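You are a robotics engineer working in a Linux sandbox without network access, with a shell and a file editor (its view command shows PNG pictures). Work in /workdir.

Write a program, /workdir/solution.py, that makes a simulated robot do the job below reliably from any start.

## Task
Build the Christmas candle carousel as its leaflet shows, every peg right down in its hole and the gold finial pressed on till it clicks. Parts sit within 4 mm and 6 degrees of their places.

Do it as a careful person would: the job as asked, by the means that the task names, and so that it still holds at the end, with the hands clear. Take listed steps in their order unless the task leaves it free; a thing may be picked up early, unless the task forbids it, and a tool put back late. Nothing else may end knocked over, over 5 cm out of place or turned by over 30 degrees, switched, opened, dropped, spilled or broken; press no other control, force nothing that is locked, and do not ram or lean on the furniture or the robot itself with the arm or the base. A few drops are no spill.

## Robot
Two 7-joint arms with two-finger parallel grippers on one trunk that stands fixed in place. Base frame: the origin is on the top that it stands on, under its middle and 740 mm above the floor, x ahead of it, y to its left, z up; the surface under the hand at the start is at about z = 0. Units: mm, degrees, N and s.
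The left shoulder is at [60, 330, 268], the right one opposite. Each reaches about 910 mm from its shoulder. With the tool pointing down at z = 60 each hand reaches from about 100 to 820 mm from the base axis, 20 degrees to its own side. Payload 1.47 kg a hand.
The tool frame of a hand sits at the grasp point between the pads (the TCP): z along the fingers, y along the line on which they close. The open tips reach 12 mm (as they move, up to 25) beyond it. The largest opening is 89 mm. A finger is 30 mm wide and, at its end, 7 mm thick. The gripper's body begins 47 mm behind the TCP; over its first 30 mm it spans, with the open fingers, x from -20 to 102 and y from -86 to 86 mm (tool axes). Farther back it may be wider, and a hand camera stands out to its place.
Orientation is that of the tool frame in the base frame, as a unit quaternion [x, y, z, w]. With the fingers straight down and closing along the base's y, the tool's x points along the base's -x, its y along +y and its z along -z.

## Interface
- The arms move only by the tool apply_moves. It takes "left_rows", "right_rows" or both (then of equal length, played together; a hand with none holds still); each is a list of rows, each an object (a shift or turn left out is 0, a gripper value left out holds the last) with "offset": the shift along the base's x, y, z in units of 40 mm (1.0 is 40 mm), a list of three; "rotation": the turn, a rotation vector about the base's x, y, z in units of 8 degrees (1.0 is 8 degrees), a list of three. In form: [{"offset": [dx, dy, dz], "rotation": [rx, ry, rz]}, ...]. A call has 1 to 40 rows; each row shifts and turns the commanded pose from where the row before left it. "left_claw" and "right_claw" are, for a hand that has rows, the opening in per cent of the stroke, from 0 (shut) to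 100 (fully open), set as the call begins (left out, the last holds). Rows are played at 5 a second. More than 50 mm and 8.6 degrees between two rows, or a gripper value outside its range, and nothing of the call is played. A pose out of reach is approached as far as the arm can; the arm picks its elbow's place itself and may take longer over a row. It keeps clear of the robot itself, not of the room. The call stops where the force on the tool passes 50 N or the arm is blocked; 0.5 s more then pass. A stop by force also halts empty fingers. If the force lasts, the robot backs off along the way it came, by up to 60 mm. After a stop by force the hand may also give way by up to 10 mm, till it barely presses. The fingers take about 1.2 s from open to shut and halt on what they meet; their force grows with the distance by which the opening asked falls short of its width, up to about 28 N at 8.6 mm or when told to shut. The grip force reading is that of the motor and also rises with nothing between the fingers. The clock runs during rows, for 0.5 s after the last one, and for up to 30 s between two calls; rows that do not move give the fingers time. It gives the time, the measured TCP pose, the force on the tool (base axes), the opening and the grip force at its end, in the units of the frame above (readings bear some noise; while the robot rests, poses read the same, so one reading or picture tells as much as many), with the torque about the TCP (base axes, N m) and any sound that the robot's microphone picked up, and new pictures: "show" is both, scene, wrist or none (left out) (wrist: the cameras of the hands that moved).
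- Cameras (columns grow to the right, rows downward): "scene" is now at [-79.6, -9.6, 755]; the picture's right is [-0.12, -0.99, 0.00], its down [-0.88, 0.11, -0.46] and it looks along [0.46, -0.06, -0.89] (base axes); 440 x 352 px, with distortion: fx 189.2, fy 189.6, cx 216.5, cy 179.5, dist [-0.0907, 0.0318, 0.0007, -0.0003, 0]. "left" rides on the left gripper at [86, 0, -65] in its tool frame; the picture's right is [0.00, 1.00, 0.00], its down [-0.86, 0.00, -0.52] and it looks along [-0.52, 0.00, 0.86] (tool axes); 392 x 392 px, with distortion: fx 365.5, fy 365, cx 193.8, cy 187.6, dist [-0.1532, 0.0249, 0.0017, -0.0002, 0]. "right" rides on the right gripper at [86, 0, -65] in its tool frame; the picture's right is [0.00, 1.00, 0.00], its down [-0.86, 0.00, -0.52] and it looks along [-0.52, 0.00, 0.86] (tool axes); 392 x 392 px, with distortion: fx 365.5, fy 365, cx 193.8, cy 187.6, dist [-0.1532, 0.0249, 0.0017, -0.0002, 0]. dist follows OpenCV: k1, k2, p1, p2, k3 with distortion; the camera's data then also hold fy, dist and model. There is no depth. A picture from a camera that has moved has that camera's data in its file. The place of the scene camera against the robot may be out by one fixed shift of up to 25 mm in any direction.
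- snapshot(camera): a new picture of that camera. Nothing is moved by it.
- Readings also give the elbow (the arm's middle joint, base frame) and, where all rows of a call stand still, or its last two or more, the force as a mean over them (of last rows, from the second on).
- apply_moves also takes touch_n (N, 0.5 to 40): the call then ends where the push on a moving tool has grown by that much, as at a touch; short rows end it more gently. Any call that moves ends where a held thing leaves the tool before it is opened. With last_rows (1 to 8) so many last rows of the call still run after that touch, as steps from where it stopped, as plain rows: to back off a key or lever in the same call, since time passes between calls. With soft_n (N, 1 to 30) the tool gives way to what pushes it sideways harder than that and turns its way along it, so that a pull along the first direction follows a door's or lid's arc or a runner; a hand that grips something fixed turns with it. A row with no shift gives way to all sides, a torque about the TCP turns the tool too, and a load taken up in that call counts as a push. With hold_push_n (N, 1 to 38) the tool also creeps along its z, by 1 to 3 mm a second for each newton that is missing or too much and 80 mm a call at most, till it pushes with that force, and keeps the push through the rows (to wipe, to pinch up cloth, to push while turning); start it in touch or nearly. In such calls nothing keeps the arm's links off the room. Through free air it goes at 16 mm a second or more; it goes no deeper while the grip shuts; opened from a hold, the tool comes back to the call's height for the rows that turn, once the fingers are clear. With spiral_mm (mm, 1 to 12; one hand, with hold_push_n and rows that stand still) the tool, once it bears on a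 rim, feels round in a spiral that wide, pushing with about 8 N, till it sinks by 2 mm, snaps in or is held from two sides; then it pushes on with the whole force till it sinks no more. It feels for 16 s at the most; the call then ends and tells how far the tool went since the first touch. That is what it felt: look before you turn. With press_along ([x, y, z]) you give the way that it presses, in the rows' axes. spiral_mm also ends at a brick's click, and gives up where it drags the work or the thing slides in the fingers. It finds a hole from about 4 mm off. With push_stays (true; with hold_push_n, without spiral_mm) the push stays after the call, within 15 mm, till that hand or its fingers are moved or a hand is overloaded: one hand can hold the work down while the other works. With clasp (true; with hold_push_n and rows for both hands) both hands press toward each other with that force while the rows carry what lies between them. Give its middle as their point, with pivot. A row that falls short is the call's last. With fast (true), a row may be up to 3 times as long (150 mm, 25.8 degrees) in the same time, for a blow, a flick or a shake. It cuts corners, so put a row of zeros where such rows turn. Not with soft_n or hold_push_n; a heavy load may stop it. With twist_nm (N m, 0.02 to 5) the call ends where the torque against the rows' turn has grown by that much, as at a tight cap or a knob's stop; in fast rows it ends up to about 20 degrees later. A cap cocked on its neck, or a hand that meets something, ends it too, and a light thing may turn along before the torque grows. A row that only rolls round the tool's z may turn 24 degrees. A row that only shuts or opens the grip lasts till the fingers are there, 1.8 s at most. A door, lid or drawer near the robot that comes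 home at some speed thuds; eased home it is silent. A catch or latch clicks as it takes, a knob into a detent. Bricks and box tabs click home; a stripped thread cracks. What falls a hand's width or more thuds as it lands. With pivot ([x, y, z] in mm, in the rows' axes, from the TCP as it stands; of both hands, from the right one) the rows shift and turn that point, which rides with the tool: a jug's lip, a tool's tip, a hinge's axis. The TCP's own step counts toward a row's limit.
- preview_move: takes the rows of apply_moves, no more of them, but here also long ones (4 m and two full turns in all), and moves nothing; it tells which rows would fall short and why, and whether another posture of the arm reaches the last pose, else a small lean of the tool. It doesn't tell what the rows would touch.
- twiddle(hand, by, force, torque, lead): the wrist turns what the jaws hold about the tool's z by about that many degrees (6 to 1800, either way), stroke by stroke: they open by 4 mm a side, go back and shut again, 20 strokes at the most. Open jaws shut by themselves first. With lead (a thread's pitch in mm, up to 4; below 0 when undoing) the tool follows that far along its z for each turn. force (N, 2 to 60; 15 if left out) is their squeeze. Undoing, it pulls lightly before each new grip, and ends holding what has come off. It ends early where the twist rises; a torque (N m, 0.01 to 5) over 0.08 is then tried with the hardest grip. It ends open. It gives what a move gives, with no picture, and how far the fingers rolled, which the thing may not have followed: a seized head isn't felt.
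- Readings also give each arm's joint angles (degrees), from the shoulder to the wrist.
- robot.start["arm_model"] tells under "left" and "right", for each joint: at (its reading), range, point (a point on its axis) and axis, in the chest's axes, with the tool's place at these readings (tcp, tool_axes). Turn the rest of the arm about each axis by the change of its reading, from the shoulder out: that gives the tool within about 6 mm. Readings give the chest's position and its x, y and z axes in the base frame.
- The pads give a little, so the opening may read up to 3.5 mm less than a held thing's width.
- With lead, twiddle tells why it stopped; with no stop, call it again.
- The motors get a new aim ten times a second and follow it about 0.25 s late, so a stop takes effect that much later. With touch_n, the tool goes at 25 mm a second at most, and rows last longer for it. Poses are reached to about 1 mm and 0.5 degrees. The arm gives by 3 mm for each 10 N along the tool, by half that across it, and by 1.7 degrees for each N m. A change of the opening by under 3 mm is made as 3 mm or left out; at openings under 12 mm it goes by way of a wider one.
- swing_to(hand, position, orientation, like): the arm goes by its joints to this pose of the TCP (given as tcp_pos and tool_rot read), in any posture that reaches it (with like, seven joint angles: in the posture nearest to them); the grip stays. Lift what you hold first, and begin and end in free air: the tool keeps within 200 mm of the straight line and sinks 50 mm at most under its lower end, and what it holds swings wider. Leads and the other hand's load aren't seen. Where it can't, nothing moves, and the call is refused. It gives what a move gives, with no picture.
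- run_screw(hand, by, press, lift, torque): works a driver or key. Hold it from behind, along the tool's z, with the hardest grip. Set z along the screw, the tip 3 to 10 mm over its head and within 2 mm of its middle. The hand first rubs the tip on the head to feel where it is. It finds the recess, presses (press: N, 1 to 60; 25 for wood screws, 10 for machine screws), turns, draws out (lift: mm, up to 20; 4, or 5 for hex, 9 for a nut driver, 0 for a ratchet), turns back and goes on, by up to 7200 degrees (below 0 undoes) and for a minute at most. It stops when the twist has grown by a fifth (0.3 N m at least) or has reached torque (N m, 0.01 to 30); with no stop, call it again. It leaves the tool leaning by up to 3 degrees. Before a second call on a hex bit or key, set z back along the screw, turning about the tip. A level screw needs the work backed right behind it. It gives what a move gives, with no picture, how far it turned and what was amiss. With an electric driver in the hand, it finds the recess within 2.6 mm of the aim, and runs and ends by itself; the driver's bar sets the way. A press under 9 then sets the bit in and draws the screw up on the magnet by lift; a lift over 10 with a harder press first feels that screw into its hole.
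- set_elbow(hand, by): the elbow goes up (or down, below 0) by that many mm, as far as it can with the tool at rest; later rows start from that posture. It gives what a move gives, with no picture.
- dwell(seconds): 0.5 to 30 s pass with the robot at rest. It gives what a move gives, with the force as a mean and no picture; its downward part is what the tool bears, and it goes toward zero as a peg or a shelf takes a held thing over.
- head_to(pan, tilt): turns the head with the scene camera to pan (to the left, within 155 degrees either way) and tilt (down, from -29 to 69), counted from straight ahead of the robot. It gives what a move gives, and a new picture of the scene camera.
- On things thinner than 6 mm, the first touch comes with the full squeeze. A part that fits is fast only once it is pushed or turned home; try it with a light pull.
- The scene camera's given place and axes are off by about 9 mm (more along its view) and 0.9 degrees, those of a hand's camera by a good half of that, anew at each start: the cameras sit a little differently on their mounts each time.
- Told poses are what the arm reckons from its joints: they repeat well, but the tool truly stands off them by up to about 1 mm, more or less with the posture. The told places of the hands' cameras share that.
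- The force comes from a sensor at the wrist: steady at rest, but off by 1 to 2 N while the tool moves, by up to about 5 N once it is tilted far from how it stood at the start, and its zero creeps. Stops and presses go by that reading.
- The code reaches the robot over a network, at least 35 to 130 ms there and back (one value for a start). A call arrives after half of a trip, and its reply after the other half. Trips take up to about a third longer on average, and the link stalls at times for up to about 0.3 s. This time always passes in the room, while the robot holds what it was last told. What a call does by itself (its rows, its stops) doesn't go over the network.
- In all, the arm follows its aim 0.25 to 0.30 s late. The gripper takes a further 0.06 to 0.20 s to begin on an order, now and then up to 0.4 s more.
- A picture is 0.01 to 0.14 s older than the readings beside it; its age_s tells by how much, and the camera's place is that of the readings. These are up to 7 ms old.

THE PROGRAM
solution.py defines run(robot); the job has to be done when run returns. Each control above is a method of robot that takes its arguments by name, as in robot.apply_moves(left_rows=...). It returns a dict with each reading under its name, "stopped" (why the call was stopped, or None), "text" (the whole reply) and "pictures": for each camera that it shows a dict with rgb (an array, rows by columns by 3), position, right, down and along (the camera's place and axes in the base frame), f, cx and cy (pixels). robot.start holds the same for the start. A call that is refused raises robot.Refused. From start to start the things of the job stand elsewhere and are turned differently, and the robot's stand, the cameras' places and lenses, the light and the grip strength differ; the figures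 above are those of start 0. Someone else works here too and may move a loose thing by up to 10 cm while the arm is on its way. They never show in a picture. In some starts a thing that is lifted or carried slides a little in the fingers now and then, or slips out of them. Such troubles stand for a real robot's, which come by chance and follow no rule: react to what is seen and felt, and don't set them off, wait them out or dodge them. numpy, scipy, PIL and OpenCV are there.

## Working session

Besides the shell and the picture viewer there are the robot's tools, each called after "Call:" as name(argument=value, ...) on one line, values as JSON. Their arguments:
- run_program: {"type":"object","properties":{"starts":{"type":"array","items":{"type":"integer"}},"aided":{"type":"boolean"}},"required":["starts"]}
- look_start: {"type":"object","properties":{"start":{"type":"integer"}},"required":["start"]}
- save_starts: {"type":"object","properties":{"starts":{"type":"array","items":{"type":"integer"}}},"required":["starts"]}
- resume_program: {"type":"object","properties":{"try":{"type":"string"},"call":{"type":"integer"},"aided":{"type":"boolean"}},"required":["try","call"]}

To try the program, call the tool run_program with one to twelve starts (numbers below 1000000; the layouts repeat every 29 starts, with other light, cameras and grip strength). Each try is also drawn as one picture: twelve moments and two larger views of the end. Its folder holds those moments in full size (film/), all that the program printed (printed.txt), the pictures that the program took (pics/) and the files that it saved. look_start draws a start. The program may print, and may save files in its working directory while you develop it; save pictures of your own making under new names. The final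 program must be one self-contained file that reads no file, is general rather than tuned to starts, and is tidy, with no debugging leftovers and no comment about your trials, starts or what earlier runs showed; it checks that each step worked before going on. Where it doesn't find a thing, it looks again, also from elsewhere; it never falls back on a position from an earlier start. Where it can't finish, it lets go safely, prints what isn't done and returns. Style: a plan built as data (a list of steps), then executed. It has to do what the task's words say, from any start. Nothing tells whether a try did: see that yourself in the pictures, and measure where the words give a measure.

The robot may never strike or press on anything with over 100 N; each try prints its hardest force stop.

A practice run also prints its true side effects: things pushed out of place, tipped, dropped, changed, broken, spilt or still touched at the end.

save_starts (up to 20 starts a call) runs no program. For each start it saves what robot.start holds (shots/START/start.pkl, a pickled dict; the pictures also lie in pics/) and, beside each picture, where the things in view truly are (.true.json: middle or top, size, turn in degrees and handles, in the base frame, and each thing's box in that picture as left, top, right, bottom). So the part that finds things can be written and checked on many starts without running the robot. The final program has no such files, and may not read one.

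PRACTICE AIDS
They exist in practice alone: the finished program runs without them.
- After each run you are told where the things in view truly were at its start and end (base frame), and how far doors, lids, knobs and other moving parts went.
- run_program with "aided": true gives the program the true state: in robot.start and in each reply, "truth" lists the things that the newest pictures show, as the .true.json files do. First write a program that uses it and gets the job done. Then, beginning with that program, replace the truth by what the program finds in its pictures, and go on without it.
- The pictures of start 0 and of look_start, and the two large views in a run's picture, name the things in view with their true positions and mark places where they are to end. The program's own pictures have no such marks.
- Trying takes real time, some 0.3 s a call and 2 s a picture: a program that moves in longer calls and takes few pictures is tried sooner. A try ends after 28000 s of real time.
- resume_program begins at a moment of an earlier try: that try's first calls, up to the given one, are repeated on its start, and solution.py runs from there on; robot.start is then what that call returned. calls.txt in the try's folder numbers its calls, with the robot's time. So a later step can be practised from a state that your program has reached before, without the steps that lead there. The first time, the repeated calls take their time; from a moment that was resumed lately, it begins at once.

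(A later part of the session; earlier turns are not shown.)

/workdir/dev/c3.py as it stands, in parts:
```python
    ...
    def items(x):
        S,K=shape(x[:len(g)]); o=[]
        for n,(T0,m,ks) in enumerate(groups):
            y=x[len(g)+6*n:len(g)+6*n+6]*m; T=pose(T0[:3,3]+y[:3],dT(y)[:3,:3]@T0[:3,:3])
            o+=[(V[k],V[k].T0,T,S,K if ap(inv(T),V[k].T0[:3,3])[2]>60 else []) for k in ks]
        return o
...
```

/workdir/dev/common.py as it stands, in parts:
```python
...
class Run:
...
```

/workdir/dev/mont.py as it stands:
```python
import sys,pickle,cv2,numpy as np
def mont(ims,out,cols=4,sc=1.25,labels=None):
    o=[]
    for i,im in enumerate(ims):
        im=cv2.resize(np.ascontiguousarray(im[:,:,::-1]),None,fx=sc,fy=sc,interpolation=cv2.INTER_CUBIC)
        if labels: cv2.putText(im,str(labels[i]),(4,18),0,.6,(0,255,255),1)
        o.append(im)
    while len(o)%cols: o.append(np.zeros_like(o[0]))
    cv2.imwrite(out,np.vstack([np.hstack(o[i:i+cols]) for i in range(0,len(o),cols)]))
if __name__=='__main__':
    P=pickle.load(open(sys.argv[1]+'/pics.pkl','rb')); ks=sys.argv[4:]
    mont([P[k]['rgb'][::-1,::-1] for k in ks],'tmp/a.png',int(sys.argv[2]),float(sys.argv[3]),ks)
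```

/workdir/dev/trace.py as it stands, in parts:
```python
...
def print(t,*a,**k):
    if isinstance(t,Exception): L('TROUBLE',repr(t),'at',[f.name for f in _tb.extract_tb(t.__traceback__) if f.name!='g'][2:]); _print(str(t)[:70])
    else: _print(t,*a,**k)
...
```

```bash
cd /workdir && cat src/70_grasps.py
```

```text
# ---------------------------------------------------------------- grasps

BACK_OFF = 65.0

# Width between the pads, and the height on the upright part that they reach down to.
UPRIGHT_GRIPS = {TURNTABLE: (26, 15), TREE: (28, 14.5), TOADSTOOL: (29.6, 21.5), PILLAR: (17.3, 102), CANDLE: (14, 41),
                 CROWN: (30, 12.5), SPINDLE: (12, 129), HUB: (58, 4), FINIAL: (22, 15)}
# Heights on the axis of a lying part at which slanted pads may begin.
SLANTED_GRIPS = {TREE: (18, 20.5), TOADSTOOL: (24, 28), PILLAR: (113,), CANDLE: (52,), SPINDLE: (134,), FINIAL: (17.5,)}


@dataclass(eq=False)
class Grasp:
    """The tool's pose in the part's frame, and the opening when it is shut."""
    frame: np.ndarray
    width: float
    cost: float


def holds_clear(grasp, shape):
    """Whether nothing but the pads' faces would touch the part."""
    return box_distance(gripper_boxes(grasp.width, grasp.width + 8), moved(inv(grasp.frame), shape.cloud)).min() > -0.9


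@lru_cache(maxsize=None)
def hand_corners(width):
    corners = box_corners(gripper_boxes(width, width + 6))
    return corners[ConvexHull(corners).vertices]


def lowest_of_hand(tools, width):
    return (tools[..., 2, :3] @ hand_corners(width).T).min(-1) + tools[..., 2, 3]


def grasp_by_corner(at, width, lean, corner, cost):
    """The grasp that leans about the y axis of a frame and has the pads' lower corner at this x and z."""
    side = 1 if lean >= 0 else -1
    frame = at @ shift(side * corner[0], 0, corner[1]) @ turn("y", lean) @ DOWN @ shift(16 * side, 0, -fingertip(width))
    return Grasp(frame, width, cost)


def grasps_from_above(at, width, floor, leans, cost=0.0):
    for lean, shallower in product(leans, (0, 2.5)):
        across = np.interp(abs(lean), (0, 15, 30, 60, 90), (16, 11, 7, 0, -5))
        yield grasp_by_corner(at, width, lean, (across, floor + shallower), cost + abs(lean) / 20 + shallower)


def slanted_grasps(shape):
    width = UPRIGHT_GRIPS[shape][0]
    for lean, start, spare in product((-55, -45, -35, 35, 45, 55), SLANTED_GRIPS[shape], (1.3, 2.7, 4.2, 6)):
        beyond, slant = width / 2 - spare, np.radians(abs(lean))
        if beyond > 3.5:
            lower = 32 - beyond / np.cos(slant)
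            corner = lower * np.cos(slant), start - lower * np.sin(slant)
            yield grasp_by_corner(np.eye(4), width, lean, corner, spare / 2 + start - SLANTED_GRIPS[shape][0])


def both_ways_round(grasps):
    return [Grasp(grasp.frame @ turn("z", flip), grasp.width, grasp.cost) for grasp in grasps for flip in (0, 180)]


def grasps_on_peg():
    """Grasps on a vane's peg, from its end and from its sides, that stay clear of the bar."""
    for lean, side, shallower in product((0, 15, 30, 45, 60, 75, 90, 94, 98), (-1, 1), (0, 1, 2)):
        corner = np.interp(lean, (0, 15, 30, 60, 90), (15, 10, 6, -1, -3.2)) + shallower, np.interp(lean, (90, 98), (3, 4.5))
        yield grasp_by_corner(turn("x", 180) @ turn("z", 90), 8, side * lean, corner, shallower + abs(lean - 90) / 25)


@lru_cache(maxsize=None)
def usual_grasps(shape, lying, turning):
    """The grasps for a part that stands or lies; for turning it over there are more."""
    if shape is VANE:
        found = [grasp for x in (15, 9) for grasp in grasps_from_above(shift(x), 12, 1.5, range(-30, 31, 15), 3 - x / 5)]
        if turning:
            for roll in (-90, 90):
                found += grasps_from_above(shift(22, 0, 6.6) @ turn("x", roll), 13.2, -4, range(-30, 31, 15))
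            found += grasps_on_peg()
            for roll in (-150, -130, -40, 25, 40, 55, 120):
                width = 12 * abs(np.cos(np.radians(roll))) + 13.2 * abs(np.sin(np.radians(roll)))
                found += grasps_from_above(shift(17, 0, 6.6) @ turn("x", roll), width, -6.5, (-30, -15, 0, 15, 30), 8)
    elif lying and shape in SLANTED_GRIPS:
        found = list(slanted_grasps(shape))
        if turning:
            width = UPRIGHT_GRIPS[shape][0]
            found += grasps_from_above(shift(z=SLANTED_GRIPS[shape][0] + 4) @ turn("y", 90), width, -width / 4, (0,))
    else:
        found = list(grasps_from_above(np.eye(4), *UPRIGHT_GRIPS[shape], range(-45, 46, 15)))
    found = [grasp for grasp in found if holds_clear(grasp, shape)]
    if shape is VANE:
        return both_ways_round(found)
    return [Grasp(turn("z", spin) @ grasp.frame, grasp.width, grasp.cost) for grasp in found for spin in range(0, 360, 15)]


def firm_grasps(thing):
    return usual_grasps(thing.shape, thing.lying, False)


def turning_grasps(thing):
    return usual_grasps(thing.shape, thing.lying, True)


def peg_grasps(vane):
    return both_ways_round(grasp for grasp in grasps_on_peg() if holds_clear(grasp, vane.shape))


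def pinch(shape, tips):
    """The grasp with the pads' tips at this frame, if they bear on opposite points that lie well inside them; or None."""
    local = moved(inv(tips), shape.cloud)
    inside = np.minimum(16 - np.abs(local[:, 0]), -local[:, 2])
    between = local[inside > 3]
    width = np.ptp(between[:, 1]) if len(between) else 0
    if not 6 < width < 75 or np.ptp(local[inside > -2, 1]) > width + 0.8:
        return None
    low, high = (between[side * between[:, 1] > (side * between[:, 1]).max() - 0.3].mean(0) for side in (-1, 1))
    skew, middle = angle_between(high - low, np.eye(3)[1]), (low + high) / 2
    frame = tips @ shift(0, middle[1], -fingertip(width))
    if skew > 22 or not holds_clear(Grasp(frame, width, 0), shape):
        return None
    return Grasp(frame, round(width), skew / 6 + norm(moved(tips, middle) - shape.centre) / 8 + max(0, 6 + middle[2]))


def random_tips(thing, chance):
    """Endless frames for the pads' tips, each with a cost: variations on the usual grasps, and others from all sides."""
    lengthwise, usual = turn("y", 90 * (thing.shape is VANE)), turning_grasps(thing)
    while True:
        like, (spin, lean, aside, deeper) = usual[chance.integers(len(usual))], chance.uniform(-1, 1, 4)
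        tips = turn("z", 8 * spin * (thing.shape is not VANE)) @ like.frame @ shift(z=fingertip(like.width))
        yield tips @ turn("y", 10 * lean) @ shift(12 * aside, 0, 5 * deeper - 3), 0
        (spin, lean), cant = chance.uniform(-180, 180, 2), chance.choice((0, 0, 0, -10, 10, -20, 20, 90))
        axes = lengthwise @ turn("z", spin) @ turn("x", cant) @ turn("y", lean)
        for point in chance.choice(thing.shape.cloud, 5):
            yield pose(point) @ axes @ shift(chance.uniform(-13, 13), 0, chance.uniform(3, 14)), 1 + min(abs(cant), 40) / 8


def makeshift_grasps(thing):
    """Grasps picked at random, for a thing that is hemmed in."""
    found = []
    for tips, cost in takewhile(lambda _: len(found) < 4000, islice(random_tips(thing, np.random.default_rng()), 250000)):
        grasp = pinch(thing.shape, tips) if (thing.pose @ tips)[2, 2] < -0.45 else None
        if grasp and lowest_of_hand(thing.pose @ grasp.frame, grasp.width) > 1:
            found.append(Grasp(grasp.frame, grasp.width, grasp.cost + cost))
    return found


@dataclass(eq=False)
class Transfer:
    """How a hand takes a thing and where it sets it. The fingers open by so much a side at either end."""
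    arm: Arm
    thing: Thing
    grasp: Grasp
    goal: np.ndarray
    take_clearance: float
    leave_clearance: float
    short: float
    cost: float


def repetition(arm, tools):
    """A cost for tool poses that are like those which the arm has tried to no avail."""
    offs = [(tools - tried)[..., :3, :] ** 2 for tried in arm.tried]
    return sum((off[..., 3].sum(-1) < 50 ** 2) * (0.7 + 3 * np.exp(-4 * off[..., :3].sum((-1, -2)))) for off in offs)


def awkwardness(arm, tools, width):
    """A quick cost for tool poses; it is endless where they lean too far or meet the mat."""
    tilt = np.degrees(np.arccos(np.clip(-tools[..., 2, 2], -1, 1)))
    reach = norm((tools[..., :3, 3] - 240 * tools[..., :3, 2] - arm.shoulder)[..., :2], axis=-1)
    cost = (tilt / 35) ** 2 + ((reach - 400) / 220) ** 2 + repetition(arm, tools)
    return np.where((tilt < 65) & (lowest_of_hand(tools, width) > 1) & (reach < 730), cost, np.inf)


def unhandiness(space, thing):
    """A quick cost for taking a thing as it lies, so that it can be seated."""
    choice = firm_grasps(thing)
    tools = thing.pose @ np.array([grasp.frame for grasp in choice])
    cost = awkwardness(space.arm, tools, choice[0].width)
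    wrists = (tools[:, :3, 3] - 170 * tools[:, :3, 2])[np.isfinite(cost)]
    room = np.minimum(space.tree.query(wrists, distance_upper_bound=100)[0], 100)
    return (cost[np.isfinite(cost)] + (100 - room) / 8).min(initial=np.inf)


def finger_room(space, tool, width, clearances):
    """How far the fingers can open there with the way back free, and a cost for the tightness; or None."""
    best = None
    for clearance in clearances:
        boxes = gripper_boxes(width, min(STROKE, width + 2 * clearance))
        boxes[:, 0, 2] -= BACK_OFF
        gaps = space.box_gaps(tool, boxes)
        tips, body = gaps[:4].min(), gaps[4:].min()
        if tips < 0.9 or body < 3:
            break
        cost = 0.3 * max(0, 5 - tips) + 0.2 * max(0, 16 - body) + 0.25 * (clearances[-1] - clearance)
        best = min(best or (cost, clearance), (cost, clearance))
    return best


def room_to_take(space, thing, grasp, above):
    tool = thing.pose @ grasp.frame
    room = finger_room(space, tool, grasp.width, (2.5, 5, 9))
    shut = gripper_boxes(grasp.width, grasp.width)
    if room and all(space.box_gaps(shift(z=z) @ tool, shut).min() > 1 for z in (20, above)):
        for posture in space.postures([tool @ shift(z=-BACK_OFF), tool, shift(z=above) @ tool]):
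            return room[0] + space.strain(posture[None])[0], room[1]
    return None


def can_take(space, thing, above):
    """Whether the space's arm has room for a sound grasp on the thing."""
    return any(grasp.cost + awkwardness(space.arm, thing.pose @ grasp.frame, grasp.width) < 8
               and room_to_take(space, thing, grasp, above) for grasp in turning_grasps(thing))


def room_to_leave(space, tool, width, above, shorts):
    """As finger_room, and how far short of the goal the thing has to be let go."""
    for short in shorts:
        at = shift(z=short) @ tool
        room = finger_room(space, at, width, (2.5, 5))
        if room:
            if all(space.box_gaps(shift(z=z) @ tool, gripper_boxes(width, width)).min() > 2 for z in (20, above)):
                for posture in space.postures([shift(z=above) @ tool, at, at @ shift(z=-BACK_OFF)]):
                    return room[0] + 0.6 * short + space.strain(posture[None])[0], room[1], short
            break
    return None


def best_transfer(space, thing, choice, goals, above, shorts, limit):
    """The best way for the space's arm to bring the thing to one of the goals, each a cost and a pose; or None."""
    arm, places, costs = space.arm, np.array([goal for _, goal in goals]), []
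    for grasp in choice:
        take, leaves = thing.pose @ grasp.frame, places @ grasp.frame
        cost = grasp.cost + (0 if arm.held else awkwardness(arm, take, grasp.width))
        costs.append(cost + 0.1 * (3 - (take[:3, :3] * leaves[:, :3, :3]).sum((1, 2))) + awkwardness(arm, leaves, grasp.width))
    costs = np.add(costs, [cost for cost, _ in goals])
    taking, leaving, best = {0: (0, 0)} if arm.held else {}, {}, None
    for row, column in zip(*np.unravel_index(np.argsort(costs, axis=None), costs.shape)):
        effort = len(taking) + len(leaving)
        if costs[row, column] + effort / 40 * (best is not None) >= limit or effort > 600 + len(choice):
            break
        grasp, leave = choice[row], places[column] @ choice[row].frame
        key = (leave * (20, 20, 20, 1)).round().astype(int).tobytes()
        if row not in taking and leaving.get(key, True):
            taking[row] = room_to_take(space, thing, grasp, above)
        if key not in leaving and taking.get(row):
            leaving[key] = room_to_leave(space, leave, grasp.width, above, shorts)
        if taking.get(row) and leaving.get(key):
            cost = costs[row, column] + taking[row][0] + leaving[key][0]
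            if cost < limit:
                limit, best = cost, Transfer(arm, thing, grasp, places[column], taking[row][1], *leaving[key][1:], cost)
    return best
```

```bash
cd /workdir && cat dev/common.py && cat dev/t39.py && cat dev/ed.py && cat src/40_bench.py
```

```text
import pickle,time,glob,sys,json,os
sys.path.insert(0,'/workdir/dev')
from mont import mont
for _f in sorted(glob.glob('/workdir/src/*.py')): exec(compile(open(_f).read(),_f,'exec'))
np.set_printoptions(precision=2,suppress=True,linewidth=170)
def toolpose(read,h): return pose(read[h+'_tcp_pos'],Rotation.from_quat(read[h+'_tool_rot']).as_matrix())
def load(run,mounts=None):
    P=pickle.load(open(f'/workdir/runs/{run}/pics.pkl','rb')); V={}
    if mounts is None:
        cal=pickle.load(open('/workdir/tmp/cal0.pkl','rb')); mounts={h:motion(cal[h[0].upper()]) for h in HANDS}; mounts['scene']=np.eye(4)
    for k,p in P.items():
        h=p.get('hand') or ('right' if k.startswith(('baseR','cr','rack')) else 'left')
        v=View(p,mounts[h]); v.hand=h; v.read=p.get('read')
        if h!='scene':
            v.tool=toolpose(v.read,h) if v.read else v.told@inv(CAMERA)
            v.in_front=[Thing(fingers(round(v.read[h+'_gripper_width']) if v.read else 89),v.tool)]
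        V[k]=v
    return V,mounts
def draw(v,things,size=400,crop=True,others=(),gamma=.8,pad=10,more=(),raw=False):
    uv=[v.pixels(outline(v,t.shape,t.pose,[o for o in list(others)+list(things) if o is not t])[0]) for t in things]
    al=np.vstack(uv+[np.zeros((0,2))])
    if crop and len(al): lo,hi=al.min(0),al.max(0); c=(lo+hi)/2; h=(hi-lo).max()/2+pad
    else: c=v.middle; h=v.size.max()/2-14
    sc=size/2/h*(1 if v.size[0]!=v.size[1] else -1)
    A=np.array([[sc,0,size/2-sc*c[0]],[0,sc,size/2-sc*c[1]]])
    im=(255*(cv2.warpAffine(v.image,A,(size,size),flags=cv2.INTER_CUBIC).clip(0,255)/255)**gamma).astype(np.uint8)
    uv+=[v.pixels(outline(v,t.shape,t.pose,[o for o in more if o is not t])[0]) for t in more if t not in things]
    if raw: return im
    for u,col in zip(uv,[(0,255,255),(255,0,255),(0,255,0),(80,120,255)]*20):
        for p in u@A[:,:2].T+A[:,2]: cv2.circle(im,(int(p[0]*16),int(p[1]*16)),12,col,-1,cv2.LINE_AA,4)
    return im
def show(ims,cols=4,labels=None,out='/workdir/tmp/a.png'): mont(ims,out,cols,1,labels)
def desc(T): return np.r_[T[:3,3],Rotation.from_matrix(T[:3,:3]).as_euler('ZYX',degrees=True)].round(1)
NAMES={'carousel base':BASE,'round turntable':TURNTABLE,'toadstool':TOADSTOOL,'fir tree':TREE,'turned pillar':PILLAR,'candle':CANDLE,'three-cornered crown':CROWN,'long spindle':SPINDLE,'fan hub':HUB,'fan vane':VANE}
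def truth(start):
    T={}
    for f in glob.glob(f'/workdir/shots/{start}/pics/*.true.json'):
        for t in json.load(open(f))['things']: T[(t['name'],tuple(t['centre']))]=t
    out=[]
    for t in T.values():
        s=NAMES.get(t['name'])
        if s and t['tilt']<3: out.append(Thing(s,shift(*t['centre'])@turn('z',t['yaw'])@shift(*-s.centre)))
    return out
def fit(S,P,vs,spread,others=(),hinge=None): return fitted(Thing(S,P),vs,spread,others,hinge)
def sup(v,S,F,o=()): return edge_support(v,Thing(S,F),o)[0]
SH={s.name:s for s in list(globals().values()) if isinstance(s,Shape)}
def stream(f):
    out=[]; f=open(f,'rb')
    while True:
        try: out.append(pickle.load(f))
        except Exception: return out
def mkthings(rec):
    T=[Thing(SH[n],p.copy(),None,m) for n,p,h,m in rec['things']]
    for t,(n,p,h,m) in zip(T,rec['things']): t.home=None if h is None else T[h]
    return T
class FakeRobot:
    class Refused(Exception): pass
    def __init__(s,read): s.start=read
    def preview_move(s,**k): return dict(text="every row is in reach")
def mkbuilder(rec):
    b=Builder(FakeRobot(rec["read"]),PLAN); b.bench.things=T=mkthings(rec); b.crew.surveyed=True
    for a,r in zip(b.crew.arms,rec['arms']):
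        a.mount[:]=r['mount']; a.tint=r['tint']; a.grip=r['grip']; a.held=None if r['held'] is None else T[r['held']]
    return b
class Run:
    def __init__(s,name):
        s.dir=glob.glob(f'/workdir/runs/{name}')[0]; s.looks={r['n']:r for r in stream(s.dir+'/looks.pkl')}; s.states=stream(s.dir+'/states.pkl')
        s.mounts=[a['mount'] for a in s.states[-1]['arms']]; s.tints=[a['tint'] for a in s.states[-1]['arms']]
    def view(s,n):
        r=s.looks[n]; b=mkbuilder(r); i=HANDS.index(r['hand']); a=b.crew.arms[i]; p=dict(r['pic']); p['rgb']=cv2.imdecode(p['rgb'],1)
        v=View(p,s.mounts[i],a.in_front(a.tool),s.tints[i]); v.n=n; v.hand=r['hand']; v.tool=a.tool; v.b=b; v.where=r['where']; return v
    def state(s,call): return mkbuilder([r for r in s.states if r['call']<=call][-1])
class KinRobot(FakeRobot):
    """kinematics only"""
    def __init__(s,b): s.b=b; s.n=0
    def _set(s,a,q):
        T=a.chain.tool_at(q); s.n+=1
        return {a.hand+'_joint angles':list(q),a.hand+'_tcp_pos':T[:3,3],a.hand+'_tool_rot':Rotation.from_matrix(T[:3,:3]).as_quat(),'stopped':None}
    def swing_to(s,hand,like,**k): return s._set(s.b.crew.arms[HANDS.index(hand)],np.array(like))
    def apply_moves(s,**k):
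        a=s.b.crew.arms[0 if 'left_rows' in k else 1]; T=a.chain.tool_at(a.joints); P=[]
        for r in k[a.hand+'_rows']: T=nudged(T,np.r_[np.array(r['offset'])*40,np.array(r['rotation'])*8]); P.append(T)
        path=a.chain.follow(a.joints,P); out=s._set(a,a.joints if path is None else path[-1])
        if a.hand+'_claw' in k: out[a.hand+'_gripper_width']=max(10,k[a.hand+'_claw']*.89)
        return out
def kin(b):
    r=KinRobot(b)
    for a in b.crew.arms: a.robot=r; a.look=lambda:None; a.readings.update(r._set(a,a.joints))
    b.crew.gauge=lambda *a:True; b.last_look=lambda *a:None
    return r
def edge_support(view,thing,others):
    e=Edges(view,thing,[o for o in others if o is not thing],thing.pose,np.zeros(6),5); return (e.support,e.count) if e.count>=8 else (0.,0)
from common import *
cases=[('022_start35',124),('021_start14',106),('021_start15',78),('022_start42',139),('022_start48',164),('022_start35',193),('021_start14',60)]
for name,call in cases[int(sys.argv[1])::2]:
    b=Run(name).state(call); t=min(b.bench.loose(TREE),key=lambda t:t.centre[0])
    step=[s for s in INSERTS if s.shape is TREE][0]
    if not b.bench.built(TURNTABLE): continue
    parent,=b.bench.built(TURNTABLE)
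    seats=[(0,parent.pose@seat@turn('z',spin)) for seat in b.bench.free_seats(step) for spin in range(0,360,15)]
    t0=time.process_time(); G=makeshift_grasps(t); print(name,call,desc(t.pose),len(G),round(time.process_time()-t0),flush=True)
    for goals,above in ((seats,45),(b.free_places(t,True),55)):
        t0=time.process_time(); r=b.choose(t,goals,above,lambda _:G)
        print('   ',round(time.process_time()-t0),r and (r.arm.hand,round(r.cost,1),round(r.grasp.cost,1),r.grasp.width,desc(r.grasp.frame)),flush=True)
import glob
def rep(old,new,count=1):
    hits=[(f,open(f).read()) for f in sorted(glob.glob('/workdir/src/*.py'))+['/workdir/dev/trace.py'] if old in open(f).read()]
    n=sum(s.count(old) for _,s in hits)
    assert n==count or (count is None and n), (n,old)
    for f,s in hits: open(f,'w').write(s.replace(old,new))
def between(a,b,new):
    hits=[f for f in sorted(glob.glob('/workdir/src/*.py')) if a in open(f).read()]; assert len(hits)==1,(hits,a)
    s=open(hits[0]).read(); assert s.count(a)==1,a; i=s.index(a); j=s.index(b,i+1) if b else len(s); open(hits[0],'w').write(s[:i]+new+s[j:])


# ---------------------------------------------------------------- what stands where

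# How many there are of each, with those first that help to tell the later ones.
INVENTORY = {BASE: 1, STAND: 1, RACK: 1, LEAFLET: 1, TURNTABLE: 1, CROWN: 1, HUB: 1, TOADSTOOL: 1, TREE: 2, FINIAL: 1,
             VANE: 6, PILLAR: 3, CANDLE: 3, SPINDLE: 1}
# How far a part may shift and turn in its seat.
PLAY = {BASE: (3, 3, 0.2, 0.1, 0.1, 1.5), TURNTABLE: (1.5, 1.5, 0.3, 0.3, 0.3, 5), CROWN: (1.5, 1.5, 0.4, 0.3, 0.3, 1),
        SPINDLE: (0.5, 0.5, 0.5, 0.3, 0.3, 0.01), HUB: (1.3, 1.3, 0.5, 1, 1, 5), PILLAR: (0.7, 0.7, 0.3, 1, 1, 0.01)}
ANY_PLAY = (1.5, 1.5, 3, 3, 3, 3)
ROTORS = (TURNTABLE, HUB)
VANE_DROOP = shift(z=0.6) @ turn("y", 2)


def holes_for(shape, holder):
    """The poses in which a shape goes into the holder."""
    holes = [seat for step in INSERTS if (step.shape, step.parent) == (shape, holder.shape) for seat in step.seats]
    return [holder.pose @ hole for hole in holes or STORED[shape][1]]


def in_its_hole(thing):
    """The pose in which the thing sits straight and right down in its hole. What turns freely keeps its turn."""
    hole = min(holes_for(thing.shape, thing.home), key=lambda one: apart(one, thing.pose)[0])
    if thing.shape in ROTORS:
        return hole @ turn("z", bearing((inv(hole) @ thing.pose)[:, 0]))
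    if (thing.shape, thing.home.shape) == (VANE, HUB):
        return hole @ VANE_DROOP
    return nearest_twin(thing.shape, hole, thing.pose)


def at_rest(thing, heights):
    """The pose that is most like the thing's own, of those in which it rests at one of the heights."""
    up, lowest = thing.pose[2, :3], thing.cloud[:, 2].min()
    rest = min(rests(thing.shape), key=lambda one: norm(one[2, :3] - up) if thing.shape is VANE else abs(one[2, 2] - up[2]))
    axis = 0 if thing.shape is VANE or rest[2, 2] > 0.99 else 2
    place = shift(*thing.centre[:2], min(heights, key=lambda height: abs(height - lowest)))
    return place @ turn("z", bearing(thing.pose[:, axis]) - bearing(rest[:, axis])) @ rest


class Bench:
    """The things on the mat, as far as the pictures have shown them."""

    def __init__(self):
        self.things, self.dropped = [], {}
        self.fixtures = [Thing(POST, np.eye(4))] + [Thing(COLUMN, shift(60, 330 * side)) for side in SIDE.values()]

    def of(self, *shapes):
        return [thing for shape in shapes for thing in self.things if thing.shape is shape]

    def missing(self, shape):
        return INVENTORY[shape] - len(self.of(shape))

    def riders(self, thing):
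        """What sits in the thing, and what sits in that."""
        return [rider for one in self.things if one.home is thing for rider in (one, *self.riders(one))]

    def turning_with(self, thing):
        """What sits in a part that turns freely, and so shows how that is turned."""
        return self.riders(thing) if thing.shape in ROTORS else []

    def twist(self, rotor):
        """How far a part that turns freely is out of line with the base."""
        base, = self.of(BASE)
        return wrap(bearing((inv(base.pose) @ rotor.pose)[:, 0]), rotor.shape.period)

    def lined_up(self, rotor):
        """The pose in which a part that turns freely is in line with the base and over its middle."""
        base, = self.of(BASE)
        return shift(*(base.pose - rotor.pose)[:2, 3]) @ rotor.pose @ turn("z", -self.twist(rotor))

    def built(self, *shapes):
        """The parts of these shapes that are in the carousel."""
        carousel = [part for base in self.of(BASE) for part in (base, *self.riders(base))]
        return [thing for thing in self.of(*shapes) if thing in carousel]

    def loose(self, *shapes):
        return [thing for thing in self.of(*shapes) if thing not in self.built(*shapes)]

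    def strays(self):
        """The parts that lie loose on the carousel."""
        base, = self.of(BASE)
        return [thing for thing in self.loose(*PARTS)
                if norm((thing.centre - base.centre)[:2]) < 100 and thing.centre[2] > base.deck]

    def neighbours(self, thing):
        """The loose parts that are near enough to be in a hand's way, the nearest first."""
        distances = {other: norm((other.cloud - thing.centre)[:, :2], axis=1).min()
                     for other in self.loose(*PARTS) if other is not thing and other.home not in self.of(STAND)}
        return sorted((other for other in distances if distances[other] < 130), key=distances.get)

    def free_seats(self, step):
        parent, = self.built(step.parent)
        taken = [inv(parent.pose) @ thing.pose for thing in self.things if thing.home is parent]
        return [seat for seat in step.seats if all(apart(seat, other)[0] > 9 for other in taken)]

    @property
    def middle(self):
        return self.of(BASE)[0].pose[1, 3] if self.of(BASE) else 0.0

    def on_mat(self, points):
        return (np.abs(np.asarray(points)[..., :2] - (320, self.middle + 30)) < (380, 590)).all(-1)

    @property
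    def obstacles(self):
        fences = [shift(720 if self.of(LEAFLET) else 520), shift(300, self.middle - 640) @ turn("z", -90)]
        return self.things + self.fixtures + [Thing(BEYOND, fence) for fence in fences]

    @property
    def reserved(self):
        """The room that the whole carousel will take."""
        return [Thing(envelope(125), base.pose) for base in self.of(BASE)]

    def move(self, thing, frame):
        change = frame @ inv(thing.pose)
        for one in [thing] + self.riders(thing):
            one.pose = change @ one.pose

    def forget(self, thing):
        gone = [thing] + self.riders(thing)
        self.things = [one for one in self.things if one not in gone]

    def write_off(self, thing):
        """Forgets a thing that has fallen, but for the place that it fell from. It is then looked for in odd places too."""
        self.dropped.update({one.shape: one.centre for one in [thing] + self.riders(thing)})
        self.forget(thing)

    def in_sight(self, thing, views):
        """Whether enough of the thing would show in the views to miss it."""
        others = [other for other in self.things if other is not thing]
        points = thing.cloud[::1 + len(thing.shape.cloud) // 60]
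        return any(view.shows(points, others).mean() > 0.45 for view in views)

    def best_fit(self, thing, views, spread):
        """A copy of the thing, fitted to the views: as it would sit or lie by itself, or else within wider spreads."""
        spread, guesses = np.array(spread, float), []
        load = [Thing(one.shape, inv(thing.pose) @ in_its_hole(one)) for one in self.turning_with(thing)]
        others = [other for other in self.things if other not in (thing, *self.turning_with(thing))]
        if thing.home:
            tries, askew = [(in_its_hole(thing), [spread])], False
        else:
            heights = [0.0] + [top.deck for top in self.of(RACK, STAND, BASE, TURNTABLE) if top is not thing]
            tries = [(at_rest(thing, heights), [np.minimum(spread, (99, 99, 0.5, 1.5, 1.5, 99))]), (thing.pose, [spread])]
            askew = max(apart(nearest_twin(thing.shape, tries[0][0], thing.pose), thing.pose)) > 5
            if askew and thing.merit > GOOD:
                tries.reverse()

        def group(frame):
            return [Thing(thing.shape, frame)] + [Thing(one.shape, frame @ one.pose) for one in load]

        for frame, spreads in tries + [(thing.pose, [2.5 * spread, spread])]:
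            hinge = frame if thing.home else pose(thing.centre)
            for allowed in spreads + [0.4 * spreads[-1]]:
                frame = correction(group(frame), views, allowed, others, hinge) @ frame
                frame = frame if thing.home else slid_along(Thing(thing.shape, frame), views, others)
            guess, *carried = group(nearest_twin(thing.shape, frame, thing.pose))
            guess.merit = likeness(guess, views, others + carried, 0.7) - 0.04 * bool(guesses)
            guesses.append(guess)
            if max(one.merit for one in guesses) > GOOD and len(guesses) > askew:
                break
        return max(guesses, key=lambda one: one.merit)

    def refit(self, thing, views, spread):
        """Moves the thing to where the views show it. Tells whether they do show it there."""
        guess = self.best_fit(thing, views, spread)
        if guess.merit > LIKELY:
            self.move(thing, guess.pose)
            thing.merit = guess.merit
            for one in self.turning_with(thing):
                one.pose = in_its_hole(one)
        return guess.merit > LIKELY

    def find_top_side(self, vane, views):
        """From afar, a vane looks alike either way up. Takes it to lie the way that these close views bear out."""
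        guesses = []
        for _ in range(2):
            guesses.append(self.best_fit(vane, views, looseness(vane, 3)))
            vane.pose = vane.pose @ shift(z=16) @ turn("x", 180)
        if guesses[1].merit > max(guesses[0].merit, SURE):
            vane.pose = guesses[1].pose

    def find_attitude(self, thing, views):
        """Takes a loose thing to lean or lie in whatever way these close views bear out clearly better than its own."""
        others = [other for other in self.things if other is not thing]
        guesses = tumbled(thing.shape, views, others, lambda at: norm(at - thing.centre, axis=-1) < thing.shape.radius + 15)
        for guess in best_of(guesses, views, others, 1):
            if guess.merit > max(SURE, likeness(thing, views, others) + 0.06):
                thing.pose, thing.merit = guess.pose, guess.merit

    def fallen(self, views):
        """The parts of the carousel that the views should show in their seats, and don't."""
        base, = self.of(BASE)
        return [part for part in self.riders(base)
                if self.in_sight(part, views) and likeness(part, views, self.things, 0.7) < LIKELY
                and self.best_fit(part, views, ANY_PLAY).merit < LIKELY]

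    def nested(self, shape, views):
        """Fitted guesses at things of a shape that stand in a hole that is made for them."""
        parents, stores = self.built(*(step.parent for step in INSERTS if step.shape is shape)), self.of(*STORED.get(shape, ())[:1])
        guesses = [Thing(shape, hole, holder) for holder in parents + stores for hole in holes_for(shape, holder)]
        for guess in guesses:
            guess.pose = fitted(guess, views, (1, 1, 0.5, 1, 1, 2), self.things, guess.pose)
        return [guess for guess in guesses if guess.home in stores or likeness(guess, views, self.things) > GOOD]

    def search(self, shape, views, least=LIKELY):
        """Adds the missing things of a shape that the views show."""
        count, found = self.missing(shape), []
        if count and shape in (STAND, RACK):
            found = holder_with_contents(shape, views, self.things, self.on_mat)
        elif count and shape is LEAFLET:
            found = best_of(leaflet_guesses(views, self.things), views, self.things, 1)
        elif count:
            dropped = shape in self.dropped
            supports = self.of(RACK, STAND, BASE, TURNTABLE, CROWN) if dropped else self.of(RACK) * (shape is VANE)
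            guesses = candidates(shape, views, self.things, 6 + 5 * count + 10 * dropped, self.on_mat, supports)
            guesses += self.nested(shape, views) + (tumbled(shape, views, self.things, self.on_mat) if dropped and views else [])
            found = best_of(guesses, views, self.things, count)
        self.things += [thing for thing in found if thing.merit > least]
        for pillar in found if shape is PILLAR and shape in self.dropped else ():
            # Both ends look alike; a pillar that has toppled has its foot towards the place that it fell from.
            if pillar.lying and (pillar.centre - self.dropped[shape])[:2] @ pillar.pose[:2, 2] < 0:
                pillar.pose = pillar.pose @ shift(z=141.3) @ DOWN

    def review(self, views, held=(), least=LIKELY):
        """Drops the things that the views should show and don't, and looks for all that are missing."""
        for thing in [one for one in self.things if one.home is None and one not in held]:
            if self.in_sight(thing, views) and self.best_fit(thing, views, 0.5 * looseness(thing, 4)).merit < LIKELY:
                if thing.shape is BASE:
                    self.follow_base(thing, views)
                else:
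                    self.forget(thing)
        for shape in INVENTORY:
            self.search(shape, views, least)

    def follow_base(self, base, views):
        """Finds the base anew, with all that is built on it."""
        others = [thing for thing in self.things if thing is not base and thing not in self.riders(base)]
        for found in best_of(candidates(BASE, views, others, 10, self.on_mat), views, others, 1):
            self.move(base, nearest_twin(BASE, found.pose, base.pose))

    def register(self, guides, views):
        """Fits the guides to the views, then each view to the guides. Tells whether the views show the guides."""
        for _ in range(2):
            seen = [self.refit(guide, views, PLAY[guide.shape]) for guide in guides]
            self.align(guides, views)
            if any(seen):
                return True
        return False

    def align(self, things, views):
        """Corrects the told pose of each view a little, so that all agree on where the things are."""
        hinge = pose(np.mean([thing.centre for thing in things], axis=0))
        for view in views:
            view.told = inv(correction(things, [view], (1, 1, 1, 0.15, 0.15, 0.15), self.things, hinge)) @ view.told
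```

```bash
cd /workdir && sed -n 1,140p src/20_shapes.py | grep -n -A60 "^class Shape" | head -110; grep -n -A22 "^def rests" src/*.py; grep -n -A12 "^def nearest_twin" src/*.py; grep -n -A8 "^def looseness" src/*.py
```

```text
77:class Shape:
78-    """A kind of thing, upright with its foot at the origin. It repeats every period degrees (0: round)."""
79-
80-    def __init__(self, name, period, solids, marks=(), step=4.0):
81-        self.name, self.period, self.solids, self.marks, self.step = name, period, solids, marks, step
82-        self.colour = solids[0].colour
83-        self.points = np.vstack([solid.points for solid in solids])
84-        self.splits = np.cumsum([len(solid.points) for solid in solids])[:-1]
85-        self.centre = (self.points.min(0) + self.points.max(0)) / 2
86-        self.radius = norm(self.points - self.centre, axis=1).max()
87-
88-    @cached_property
89-    def cloud(self):
90-        return np.vstack([solid.surface(self.step) for solid in self.solids])
91-
92-    def standing(self, attitude):
93-        """The attitude, raised till the shape just touches the plane z = 0."""
94-        return shift(z=-moved(attitude, self.points)[:, 2].min()) @ attitude
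95-
96-    def resting(self, attitude, weight=None):
97-        """The pose on the plane z = 0 on the face that lies under the weight in this attitude."""
98-        planes = ConvexHull(self.points).equations
99-        weight = self.centre if weight is None else np.array(weight)
100-        down = planes[np.argmax(planes[:, :3] @ attitude[2, :3] / (planes[:, :3] @ weight + planes[:, 3])), :3]
101-        settle = Rotation.align_vectors([-UP], [attitude[:3, :3] @ down])[0]
102-        return self.standing(pose(axes=settle.as_matrix()) @ attitude)
103-
104-
105-@dataclass(eq=False)
106-class Thing:
107-    shape: Shape
108-    pose: np.ndarray
109-    home: object = None
110-    merit: float = 0.0
111-
112-    @property
113-    def centre(self):
114-        return moved(self.pose, self.shape.centre)
115-
116-    @property
117-    def cloud(self):
118-        return moved(self.pose, self.shape.cloud)
119-
120-    @property
121-    def lying(self):
122-        return self.pose[2, 2] < 0.8
123-
124-    @property
125-    def deck(self):
126-        """The height of the top of its main body."""
127-        return self.pose[2, 3] + self.shape.solids[0].bounds[1, 2]
128-
129-
130-PILLAR_HOLES = [polar(78, 90 + 120 * k) for k in range(3)]
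131-CANDLE_CUPS = [polar(86, 30 + 120 * k) for k in range(3)]
132-FIGURE_HOLES = [polar(37.1, 30 + 120 * k) for k in range(3)]
133-VANE_HOLES = [turn("z", 60 * k) @ shift(21, 0, 24) for k in range(6)]
134-RACK_HOLES = [(-23, 54 * k - 135) for k in range(6)]
135-SQUARE = oblong(-4.5, 4.5, -4.5, 4.5)
136-HEXAGON = rounded([polar(98.6, 30 + 60 * k) for k in range(6)], 12.4)
137-TRIANGLE = rounded(PILLAR_HOLES, 14.7)
src/35_finding.py:78:def rests(shape):
src/35_finding.py-79-    """The ways in which a shape comes to lie on a level top, with its middle over the origin."""
src/35_finding.py-80-    if shape is VANE:
src/35_finding.py-81-        found = [shape.resting(turn("x", roll), (42, 0, 7)) for roll in (-30, -85, 150)] + [shape.standing(np.eye(4))]
src/35_finding.py-82-    elif shape in RODS:
src/35_finding.py-83-        found = [shape.resting(turn("y", 90))]
src/35_finding.py-84-    elif shape in (TREE, TOADSTOOL, FINIAL):
src/35_finding.py-85-        found = [np.eye(4), shape.resting(turn("y", 90))]
src/35_finding.py-86-    else:
src/35_finding.py-87-        found = [np.eye(4)]
src/35_finding.py-88-    return [shift(*-moved(rest, shape.centre)[:2]) @ rest for rest in found]
src/35_finding.py-89-
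src/35_finding.py-90-
src/35_finding.py-91-def template(view, shape, frame, zoom, half):
src/35_finding.py-92-    """A pattern that answers to the shape's edges in one layer and to its colour in the other."""
src/35_finding.py-93-    middle = view.pixels(shape.centre, frame)
src/35_finding.py-94-    mask = np.zeros((4 * half + 2,) * 2, np.uint8)
src/35_finding.py-95-    for _, flat in view.silhouettes(shape, frame):
src/35_finding.py-96-        cv2.fillConvexPoly(mask, np.int32(((flat - middle) * zoom + half + 0.25) * 32), 255, shift=4)
src/35_finding.py-97-    mask = np.float32(cv2.resize(mask, None, fx=0.5, fy=0.5, interpolation=cv2.INTER_AREA)) / 255
src/35_finding.py-98-    return np.dstack([mask / (np.hypot(*np.gradient(mask)).sum() + 1), 0.5 * mask / (mask.sum() + 1)])
src/35_finding.py-99-
src/35_finding.py-100-
src/30_vision.py:235:def nearest_twin(shape, frame, reference):
src/30_vision.py-236-    """Of the poses in which the shape looks the same, the one that is turned most like the reference."""
src/30_vision.py-237-    relative = inv(frame) @ reference
src/30_vision.py-238-    spin = bearing((relative[0, 0] + relative[1, 1], relative[1, 0] - relative[0, 1]))
src/30_vision.py-239-    return frame @ turn("z", spin - wrap(spin, shape.period) if shape.period else spin)
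src/30_vision.py-240-
src/30_vision.py-241-
src/30_vision.py-242-def sighting(thing, view):
src/30_vision.py-243-    """Where one view by itself shows the thing, however its camera sits on the mount; or None."""
src/30_vision.py-244-    for spread in (7, 11, 15):
src/30_vision.py-245-        guess = Thing(thing.shape, fitted(thing, [view], (spread, spread, 7, 1, 1, 1)))
src/30_vision.py-246-        guess.pose = fitted(guess, [view], (2, 2, 2, 1, 1, 1))
src/30_vision.py-247-        if likeness(guess, [view], [], 0.7) > GOOD:
src/35_finding.py:185:def looseness(thing, sideways):
src/35_finding.py-186-    """How far a loose thing may be from its pose: what stands on its foot neither tilts nor rises."""
src/35_finding.py-187-    lean = 0.5 if thing.pose[2, 2] > 0.998 and thing.shape is not VANE else 6
src/35_finding.py-188-    return np.array([sideways, sideways, min(lean, sideways), lean, lean, 5])
src/35_finding.py-189-
src/35_finding.py-190-
src/35_finding.py-191-def best_spin(thing, views, known):
src/35_finding.py-192-    """The pose of a round or many-sided thing, turned so that its holes fit."""
src/35_finding.py-193-    tries = [Thing(thing.shape, thing.pose @ turn("z", spin)) for spin in range(0, thing.shape.period, 12)]
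```

```bash
cd /workdir && for r in 73 62; do echo == $r; grep -E "TROUBLE|REFUSED|CRASH|INJECT|AUDIT|WRONG|SEATED|FALLEN|SOUND" runs/024_start$r/log.txt | sed -E "s/ +/ /g; s/\[ /[/g" | cut -c1-170 | head -44; done
```

```text
== 73
[0 0s] INJECT {'vane': 6, 'toadstool': 1}
[66 150s] SEATED turntable [0.5, -0.2, -0.1, 0.1, -0.1, 0.0] 0.85 yaw -0.2
[144 340s] SEATED fir tree [0.1, 0.2, 0.3, 0.4, 0.5, -0.0] 0.8 parent yaw -1.4
[175 414s] SEATED fir tree [0.1, -0.0, 0.0, 0.5, -0.2, 0.0] 0.87 parent yaw 1.2
[188 439s] INJECT drop toadstool [216.8 -194. 55.1 -1.6 -0.1 -0.1]
[190 442s] TROUBLE Trouble('the toadstool slipped out of the left hand') at ['advance', 'add_part', 'fit_in', '_tk', '_drop', 'set_opening', 'play', 'call']
[228 518s] SEATED toadstool [0.5, 0.0, 0.3, 0.2, -0.6, -0.0] 0.76 parent yaw 1.9
[257 571s] SEATED pillar [-0.2, 0.0, 0.3, 0.5, -0.1, 0.0] 0.84
[285 620s] SEATED pillar [-0.1, -0.3, 1.0, 0.4, -0.5, -0.0] 0.82
[313 667s] SEATED pillar [0.7, -1.0, -1.0, -0.4, -0.6, 0.0] 0.77
[349 728s] WRONG candle [-0.8, -2.3, -4.2, -0.3, 0.9, -0.0] 0.72
[349 728s] TROUBLE Trouble('the carousel looks wrong after setting the candle') at ['advance', 'add_part', 'fit_in', 'seat']
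[360 749s] AUDIT True [1.7]
[389 800s] SEATED candle [-0.3, -0.9, 0.2, -0.7, 0.6, 0.0] 0.77
[431 867s] SEATED candle [0.9, -0.7, 0.9, 0.4, -0.4, 0.0] 0.8
[463 924s] SEATED crown [1.0, -0.5, -0.8, 0.3, -0.1, 0.6] 0.78 yaw 0.6
[495 990s] SEATED spindle [-0.5, -0.0, -0.1, 0.4, 0.4, -0.0] 0.81
[527 1052s] SEATED hub [0.2, -0.4, -0.2, -0.5, 0.2, 0.0] 0.8 yaw 1.2
[563 1128s] SEATED finial [0.1, -0.1, 1.5, 1.1, -0.4, -0.0] 0.7 parent yaw 1.4
[576 1149s] SOUND {'heard': 'snap'} press_home/press_on/press
[606 1208s] SEATED vane [0.5, -0.1, 0.1, -0.2, 0.1, 0.0] 0.89 yaw -0.3 parent yaw -0.3
[638 1267s] SEATED vane [0.9, -0.0, 1.1, -1.3, 0.8, 0.0] 0.85 yaw 1.5 parent yaw 1.6
[671 1324s] SEATED vane [0.4, -0.3, 0.4, -1.7, -0.4, 0.1] 0.92 yaw 1.7 parent yaw 1.5
[707 1399s] SEATED vane [0.3, -0.2, -0.1, -0.9, -0.2, -0.1] 0.9 yaw 2.5 parent yaw 2.5
[745 1479s] SEATED vane [0.5, -0.1, 0.5, -1.3, -0.7, -0.1] 0.86 yaw 2.4 parent yaw 2.5
[759 1500s] SEATED vane [-0.3, 0.1, -0.6, 0.1, -0.7, -0.0] 0.95 yaw 2.4 parent yaw 2.5
[777 1536s] INJECT drop vane [453. 48.1 80.2 175. -7.8 -0.6]
[779 1539s] TROUBLE Trouble('the vane slipped out of the left hand') at ['advance', 'add_part', 'fit_in', '_tk', '_drop', 'set_opening', 'play', 'call']
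[851 1696s] SEATED vane [0.2, 0.2, -1.6, 0.4, -1.2, -0.5] 0.86 yaw 2.0 parent yaw 2.6
[886 1784s] AUDIT True [1.9, 1.0]
== 62
[0 0s] INJECT {'candle': 1, 'crown': 1}
[69 166s] SEATED turntable [0.5, -0.0, -0.1, 0.1, 0.0, -0.0] 0.87 yaw 0.2
[101 226s] SEATED fir tree [0.1, -0.2, 0.1, -0.1, -0.0, 0.0] 0.89 parent yaw 1.5
[130 282s] SEATED fir tree [0.1, -0.1, 0.2, -0.0, -0.4, 0.0] 0.9 parent yaw 1.3
[144 310s] TROUBLE Trouble("the fingers didn't shut on the toadstool") at ['advance', 'add_part', 'fit_in', 'take', 'get_hold', 'shut_on']
[157 347s] TROUBLE Trouble("the toadstool wasn't where it had been") at ['advance', 'add_part', 'make_sure_of']
[219 482s] SEATED toadstool [0.1, -0.3, 0.2, -0.3, 0.1, 0.0] 0.84 parent yaw 1.6
[281 617s] SEATED pillar [0.2, -0.2, -0.4, -0.1, 0.2, 0.0] 0.84
[310 668s] SEATED pillar [-0.2, 0.1, 0.3, 0.2, 0.2, -0.0] 0.85
[339 727s] SEATED pillar [-0.1, -0.2, -0.9, -0.0, 0.0, 0.0] 0.84
[355 760s] INJECT drop candle [474.8 -15.2 155.4 9.7 -0. 0.3]
[356 762s] SOUND {'heard': 'thud'} set_opening
[357 763s] TROUBLE Trouble('the candle slipped out of the right hand') at ['advance', 'add_part', 'fit_in', '_tk', '_drop', 'set_opening', 'play', 'call']
[409 876s] SEATED candle [-0.0, -0.1, 0.3, 0.0, 0.1, 0.0] 0.94
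[441 940s] SEATED candle [1.4, 0.6, -0.1, 0.3, -0.5, 0.0] 0.86
[466 994s] FALLEN ['pillar', 'pillar', 'candle'] [98, 99]
[466 994s] TROUBLE Trouble("the carousel isn't as it was") at ['advance', 'add_part', 'fit_in', 'seat', 'insert']
[478 1022s] FALLEN ['pillar', 'pillar', 'pillar', 'candle'] [100, 101, 102]
[486 1040s] AUDIT False [0.9]
[537 1198s] SEATED pillar [-0.4, -0.2, -0.0, 0.2, 0.2, -0.0] 0.83
[579 1320s] SEATED pillar [-0.1, 0.8, 0.6, 0.0, -0.1, 0.0] 0.82
[624 1495s] TROUBLE Trouble('the right arm found no free way') at ['advance', 'add_part', 'fit_in', 'take', 'get_hold', 'go']
[624 1495s] TROUBLE Trouble('the right arm found no free way') at ['advance', 'add_part', 'fit_in', 'take', 'get_hold', 'go']
[625 1508s] TROUBLE Trouble('the left arm found no free way') at ['advance', 'add_part', 'fit_in', 'take', 'get_hold', 'go']
[625 1508s] TROUBLE Trouble('the left arm found no free way') at ['advance', 'add_part', 'fit_in', 'take', 'get_hold', 'go']
[625 1508s] TROUBLE Trouble('the right arm found no free way') at ['advance', 'add_part', 'fit_in', 'take', 'get_hold', 'go']
[625 1508s] TROUBLE Trouble('the right arm found no free way') at ['advance', 'add_part', 'fit_in', 'take', 'get_hold', 'go']
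[625 1508s] TROUBLE Trouble('the left arm found no free way') at ['advance', 'add_part', 'fit_in', 'take', 'get_hold', 'go']
[625 1508s] TROUBLE Trouble('the left arm found no free way') at ['advance', 'add_part', 'fit_in', 'take', 'get_hold', 'go']
[625 1508s] TROUBLE Trouble('the right arm found no free way') at ['advance', 'add_part', 'fit_in', 'take', 'get_hold', 'go']
[625 1508s] TROUBLE Trouble('the right arm found no free way') at ['advance', 'add_part', 'fit_in', 'take', 'get_hold', 'go']
[625 1508s] TROUBLE Trouble('the left arm found no free way') at ['advance', 'add_part', 'fit_in', 'take', 'get_hold', 'go']
```

```bash
cd /workdir && ls runs/024_start73 runs/024_start73/film | head -40; cat > dev/t41.py <<'E'
from common import *
R=Run(sys.argv[1]); names=sys.argv[2].split(','); last={}
lo,hi=(int(sys.argv[3]),int(sys.argv[4])) if len(sys.argv)>3 else (0,999)
for n,r in R.looks.items():
    if not lo<=n<=hi: continue
    for t in (r['truth'] or []):
        if any(x in t['name'] for x in names):
            v=np.r_[t['centre'],t.get('yaw',0),t.get('tilt',0)]
            prev=last.setdefault(t['name'],[])
            if not any(np.abs(v-p).max()<1.2 for p in prev[-3:]):
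                prev.append(v); print(n,r['call'],r['where'][:40],t['name'],v)
E
cd dev; python3 t41.py 024_start73 crown,base,spindle
```

```text
runs/024_start73:
calls.txt
film
film.png
log.txt
looks.pkl
pics
printed.txt
solution.py
states.pkl

runs/024_start73/film:
00_0s.png
01_39s.png
02_115s.png
03_162s.png
04_296s.png
05_426s.png
06_652s.png
07_896s.png
08_1104s.png
09_1290s.png
10_1587s.png
11_1791s.png
1 6 first_survey/calibrate/overview/view_fro carousel base [ 351. -178.   21.  -92.    0.]
1 6 first_survey/calibrate/overview/view_fro three-cornered crown [ 278. -583.   13.   12.    0.]
1 6 first_survey/calibrate/overview/view_fro long spindle [ 467. -351.   95.  -88.    0.]
98 448 approach/look three-cornered crown [ 342. -160.  203.   28.    1.]
99 450 seat/insert/post_onlooker three-cornered crown [ 341. -160.  181.   28.    1.]
101 462 seat/looks_right/look three-cornered crown [ 342. -160.  154.   28.    0.]
104 477 approach/look long spindle [ 352. -180.  290.  -93.    0.]
105 480 seat/insert/post_onlooker long spindle [ 350. -177.  265.  -93.    1.]
107 494 seat/looks_right/look long spindle [ 351. -178.  135.  -92.    0.]
175 833 seat/insert/post_onlooker three-cornered crown [ 337. -157.  155.   28.    0.]
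175 833 seat/insert/post_onlooker long spindle [ 347. -175.  135.  -92.    4.]
177 837 seat/insert/look three-cornered crown [ 335. -156.  155.   28.    0.]
177 837 seat/insert/look long spindle [ 345. -174.  135.  -92.    5.]
```

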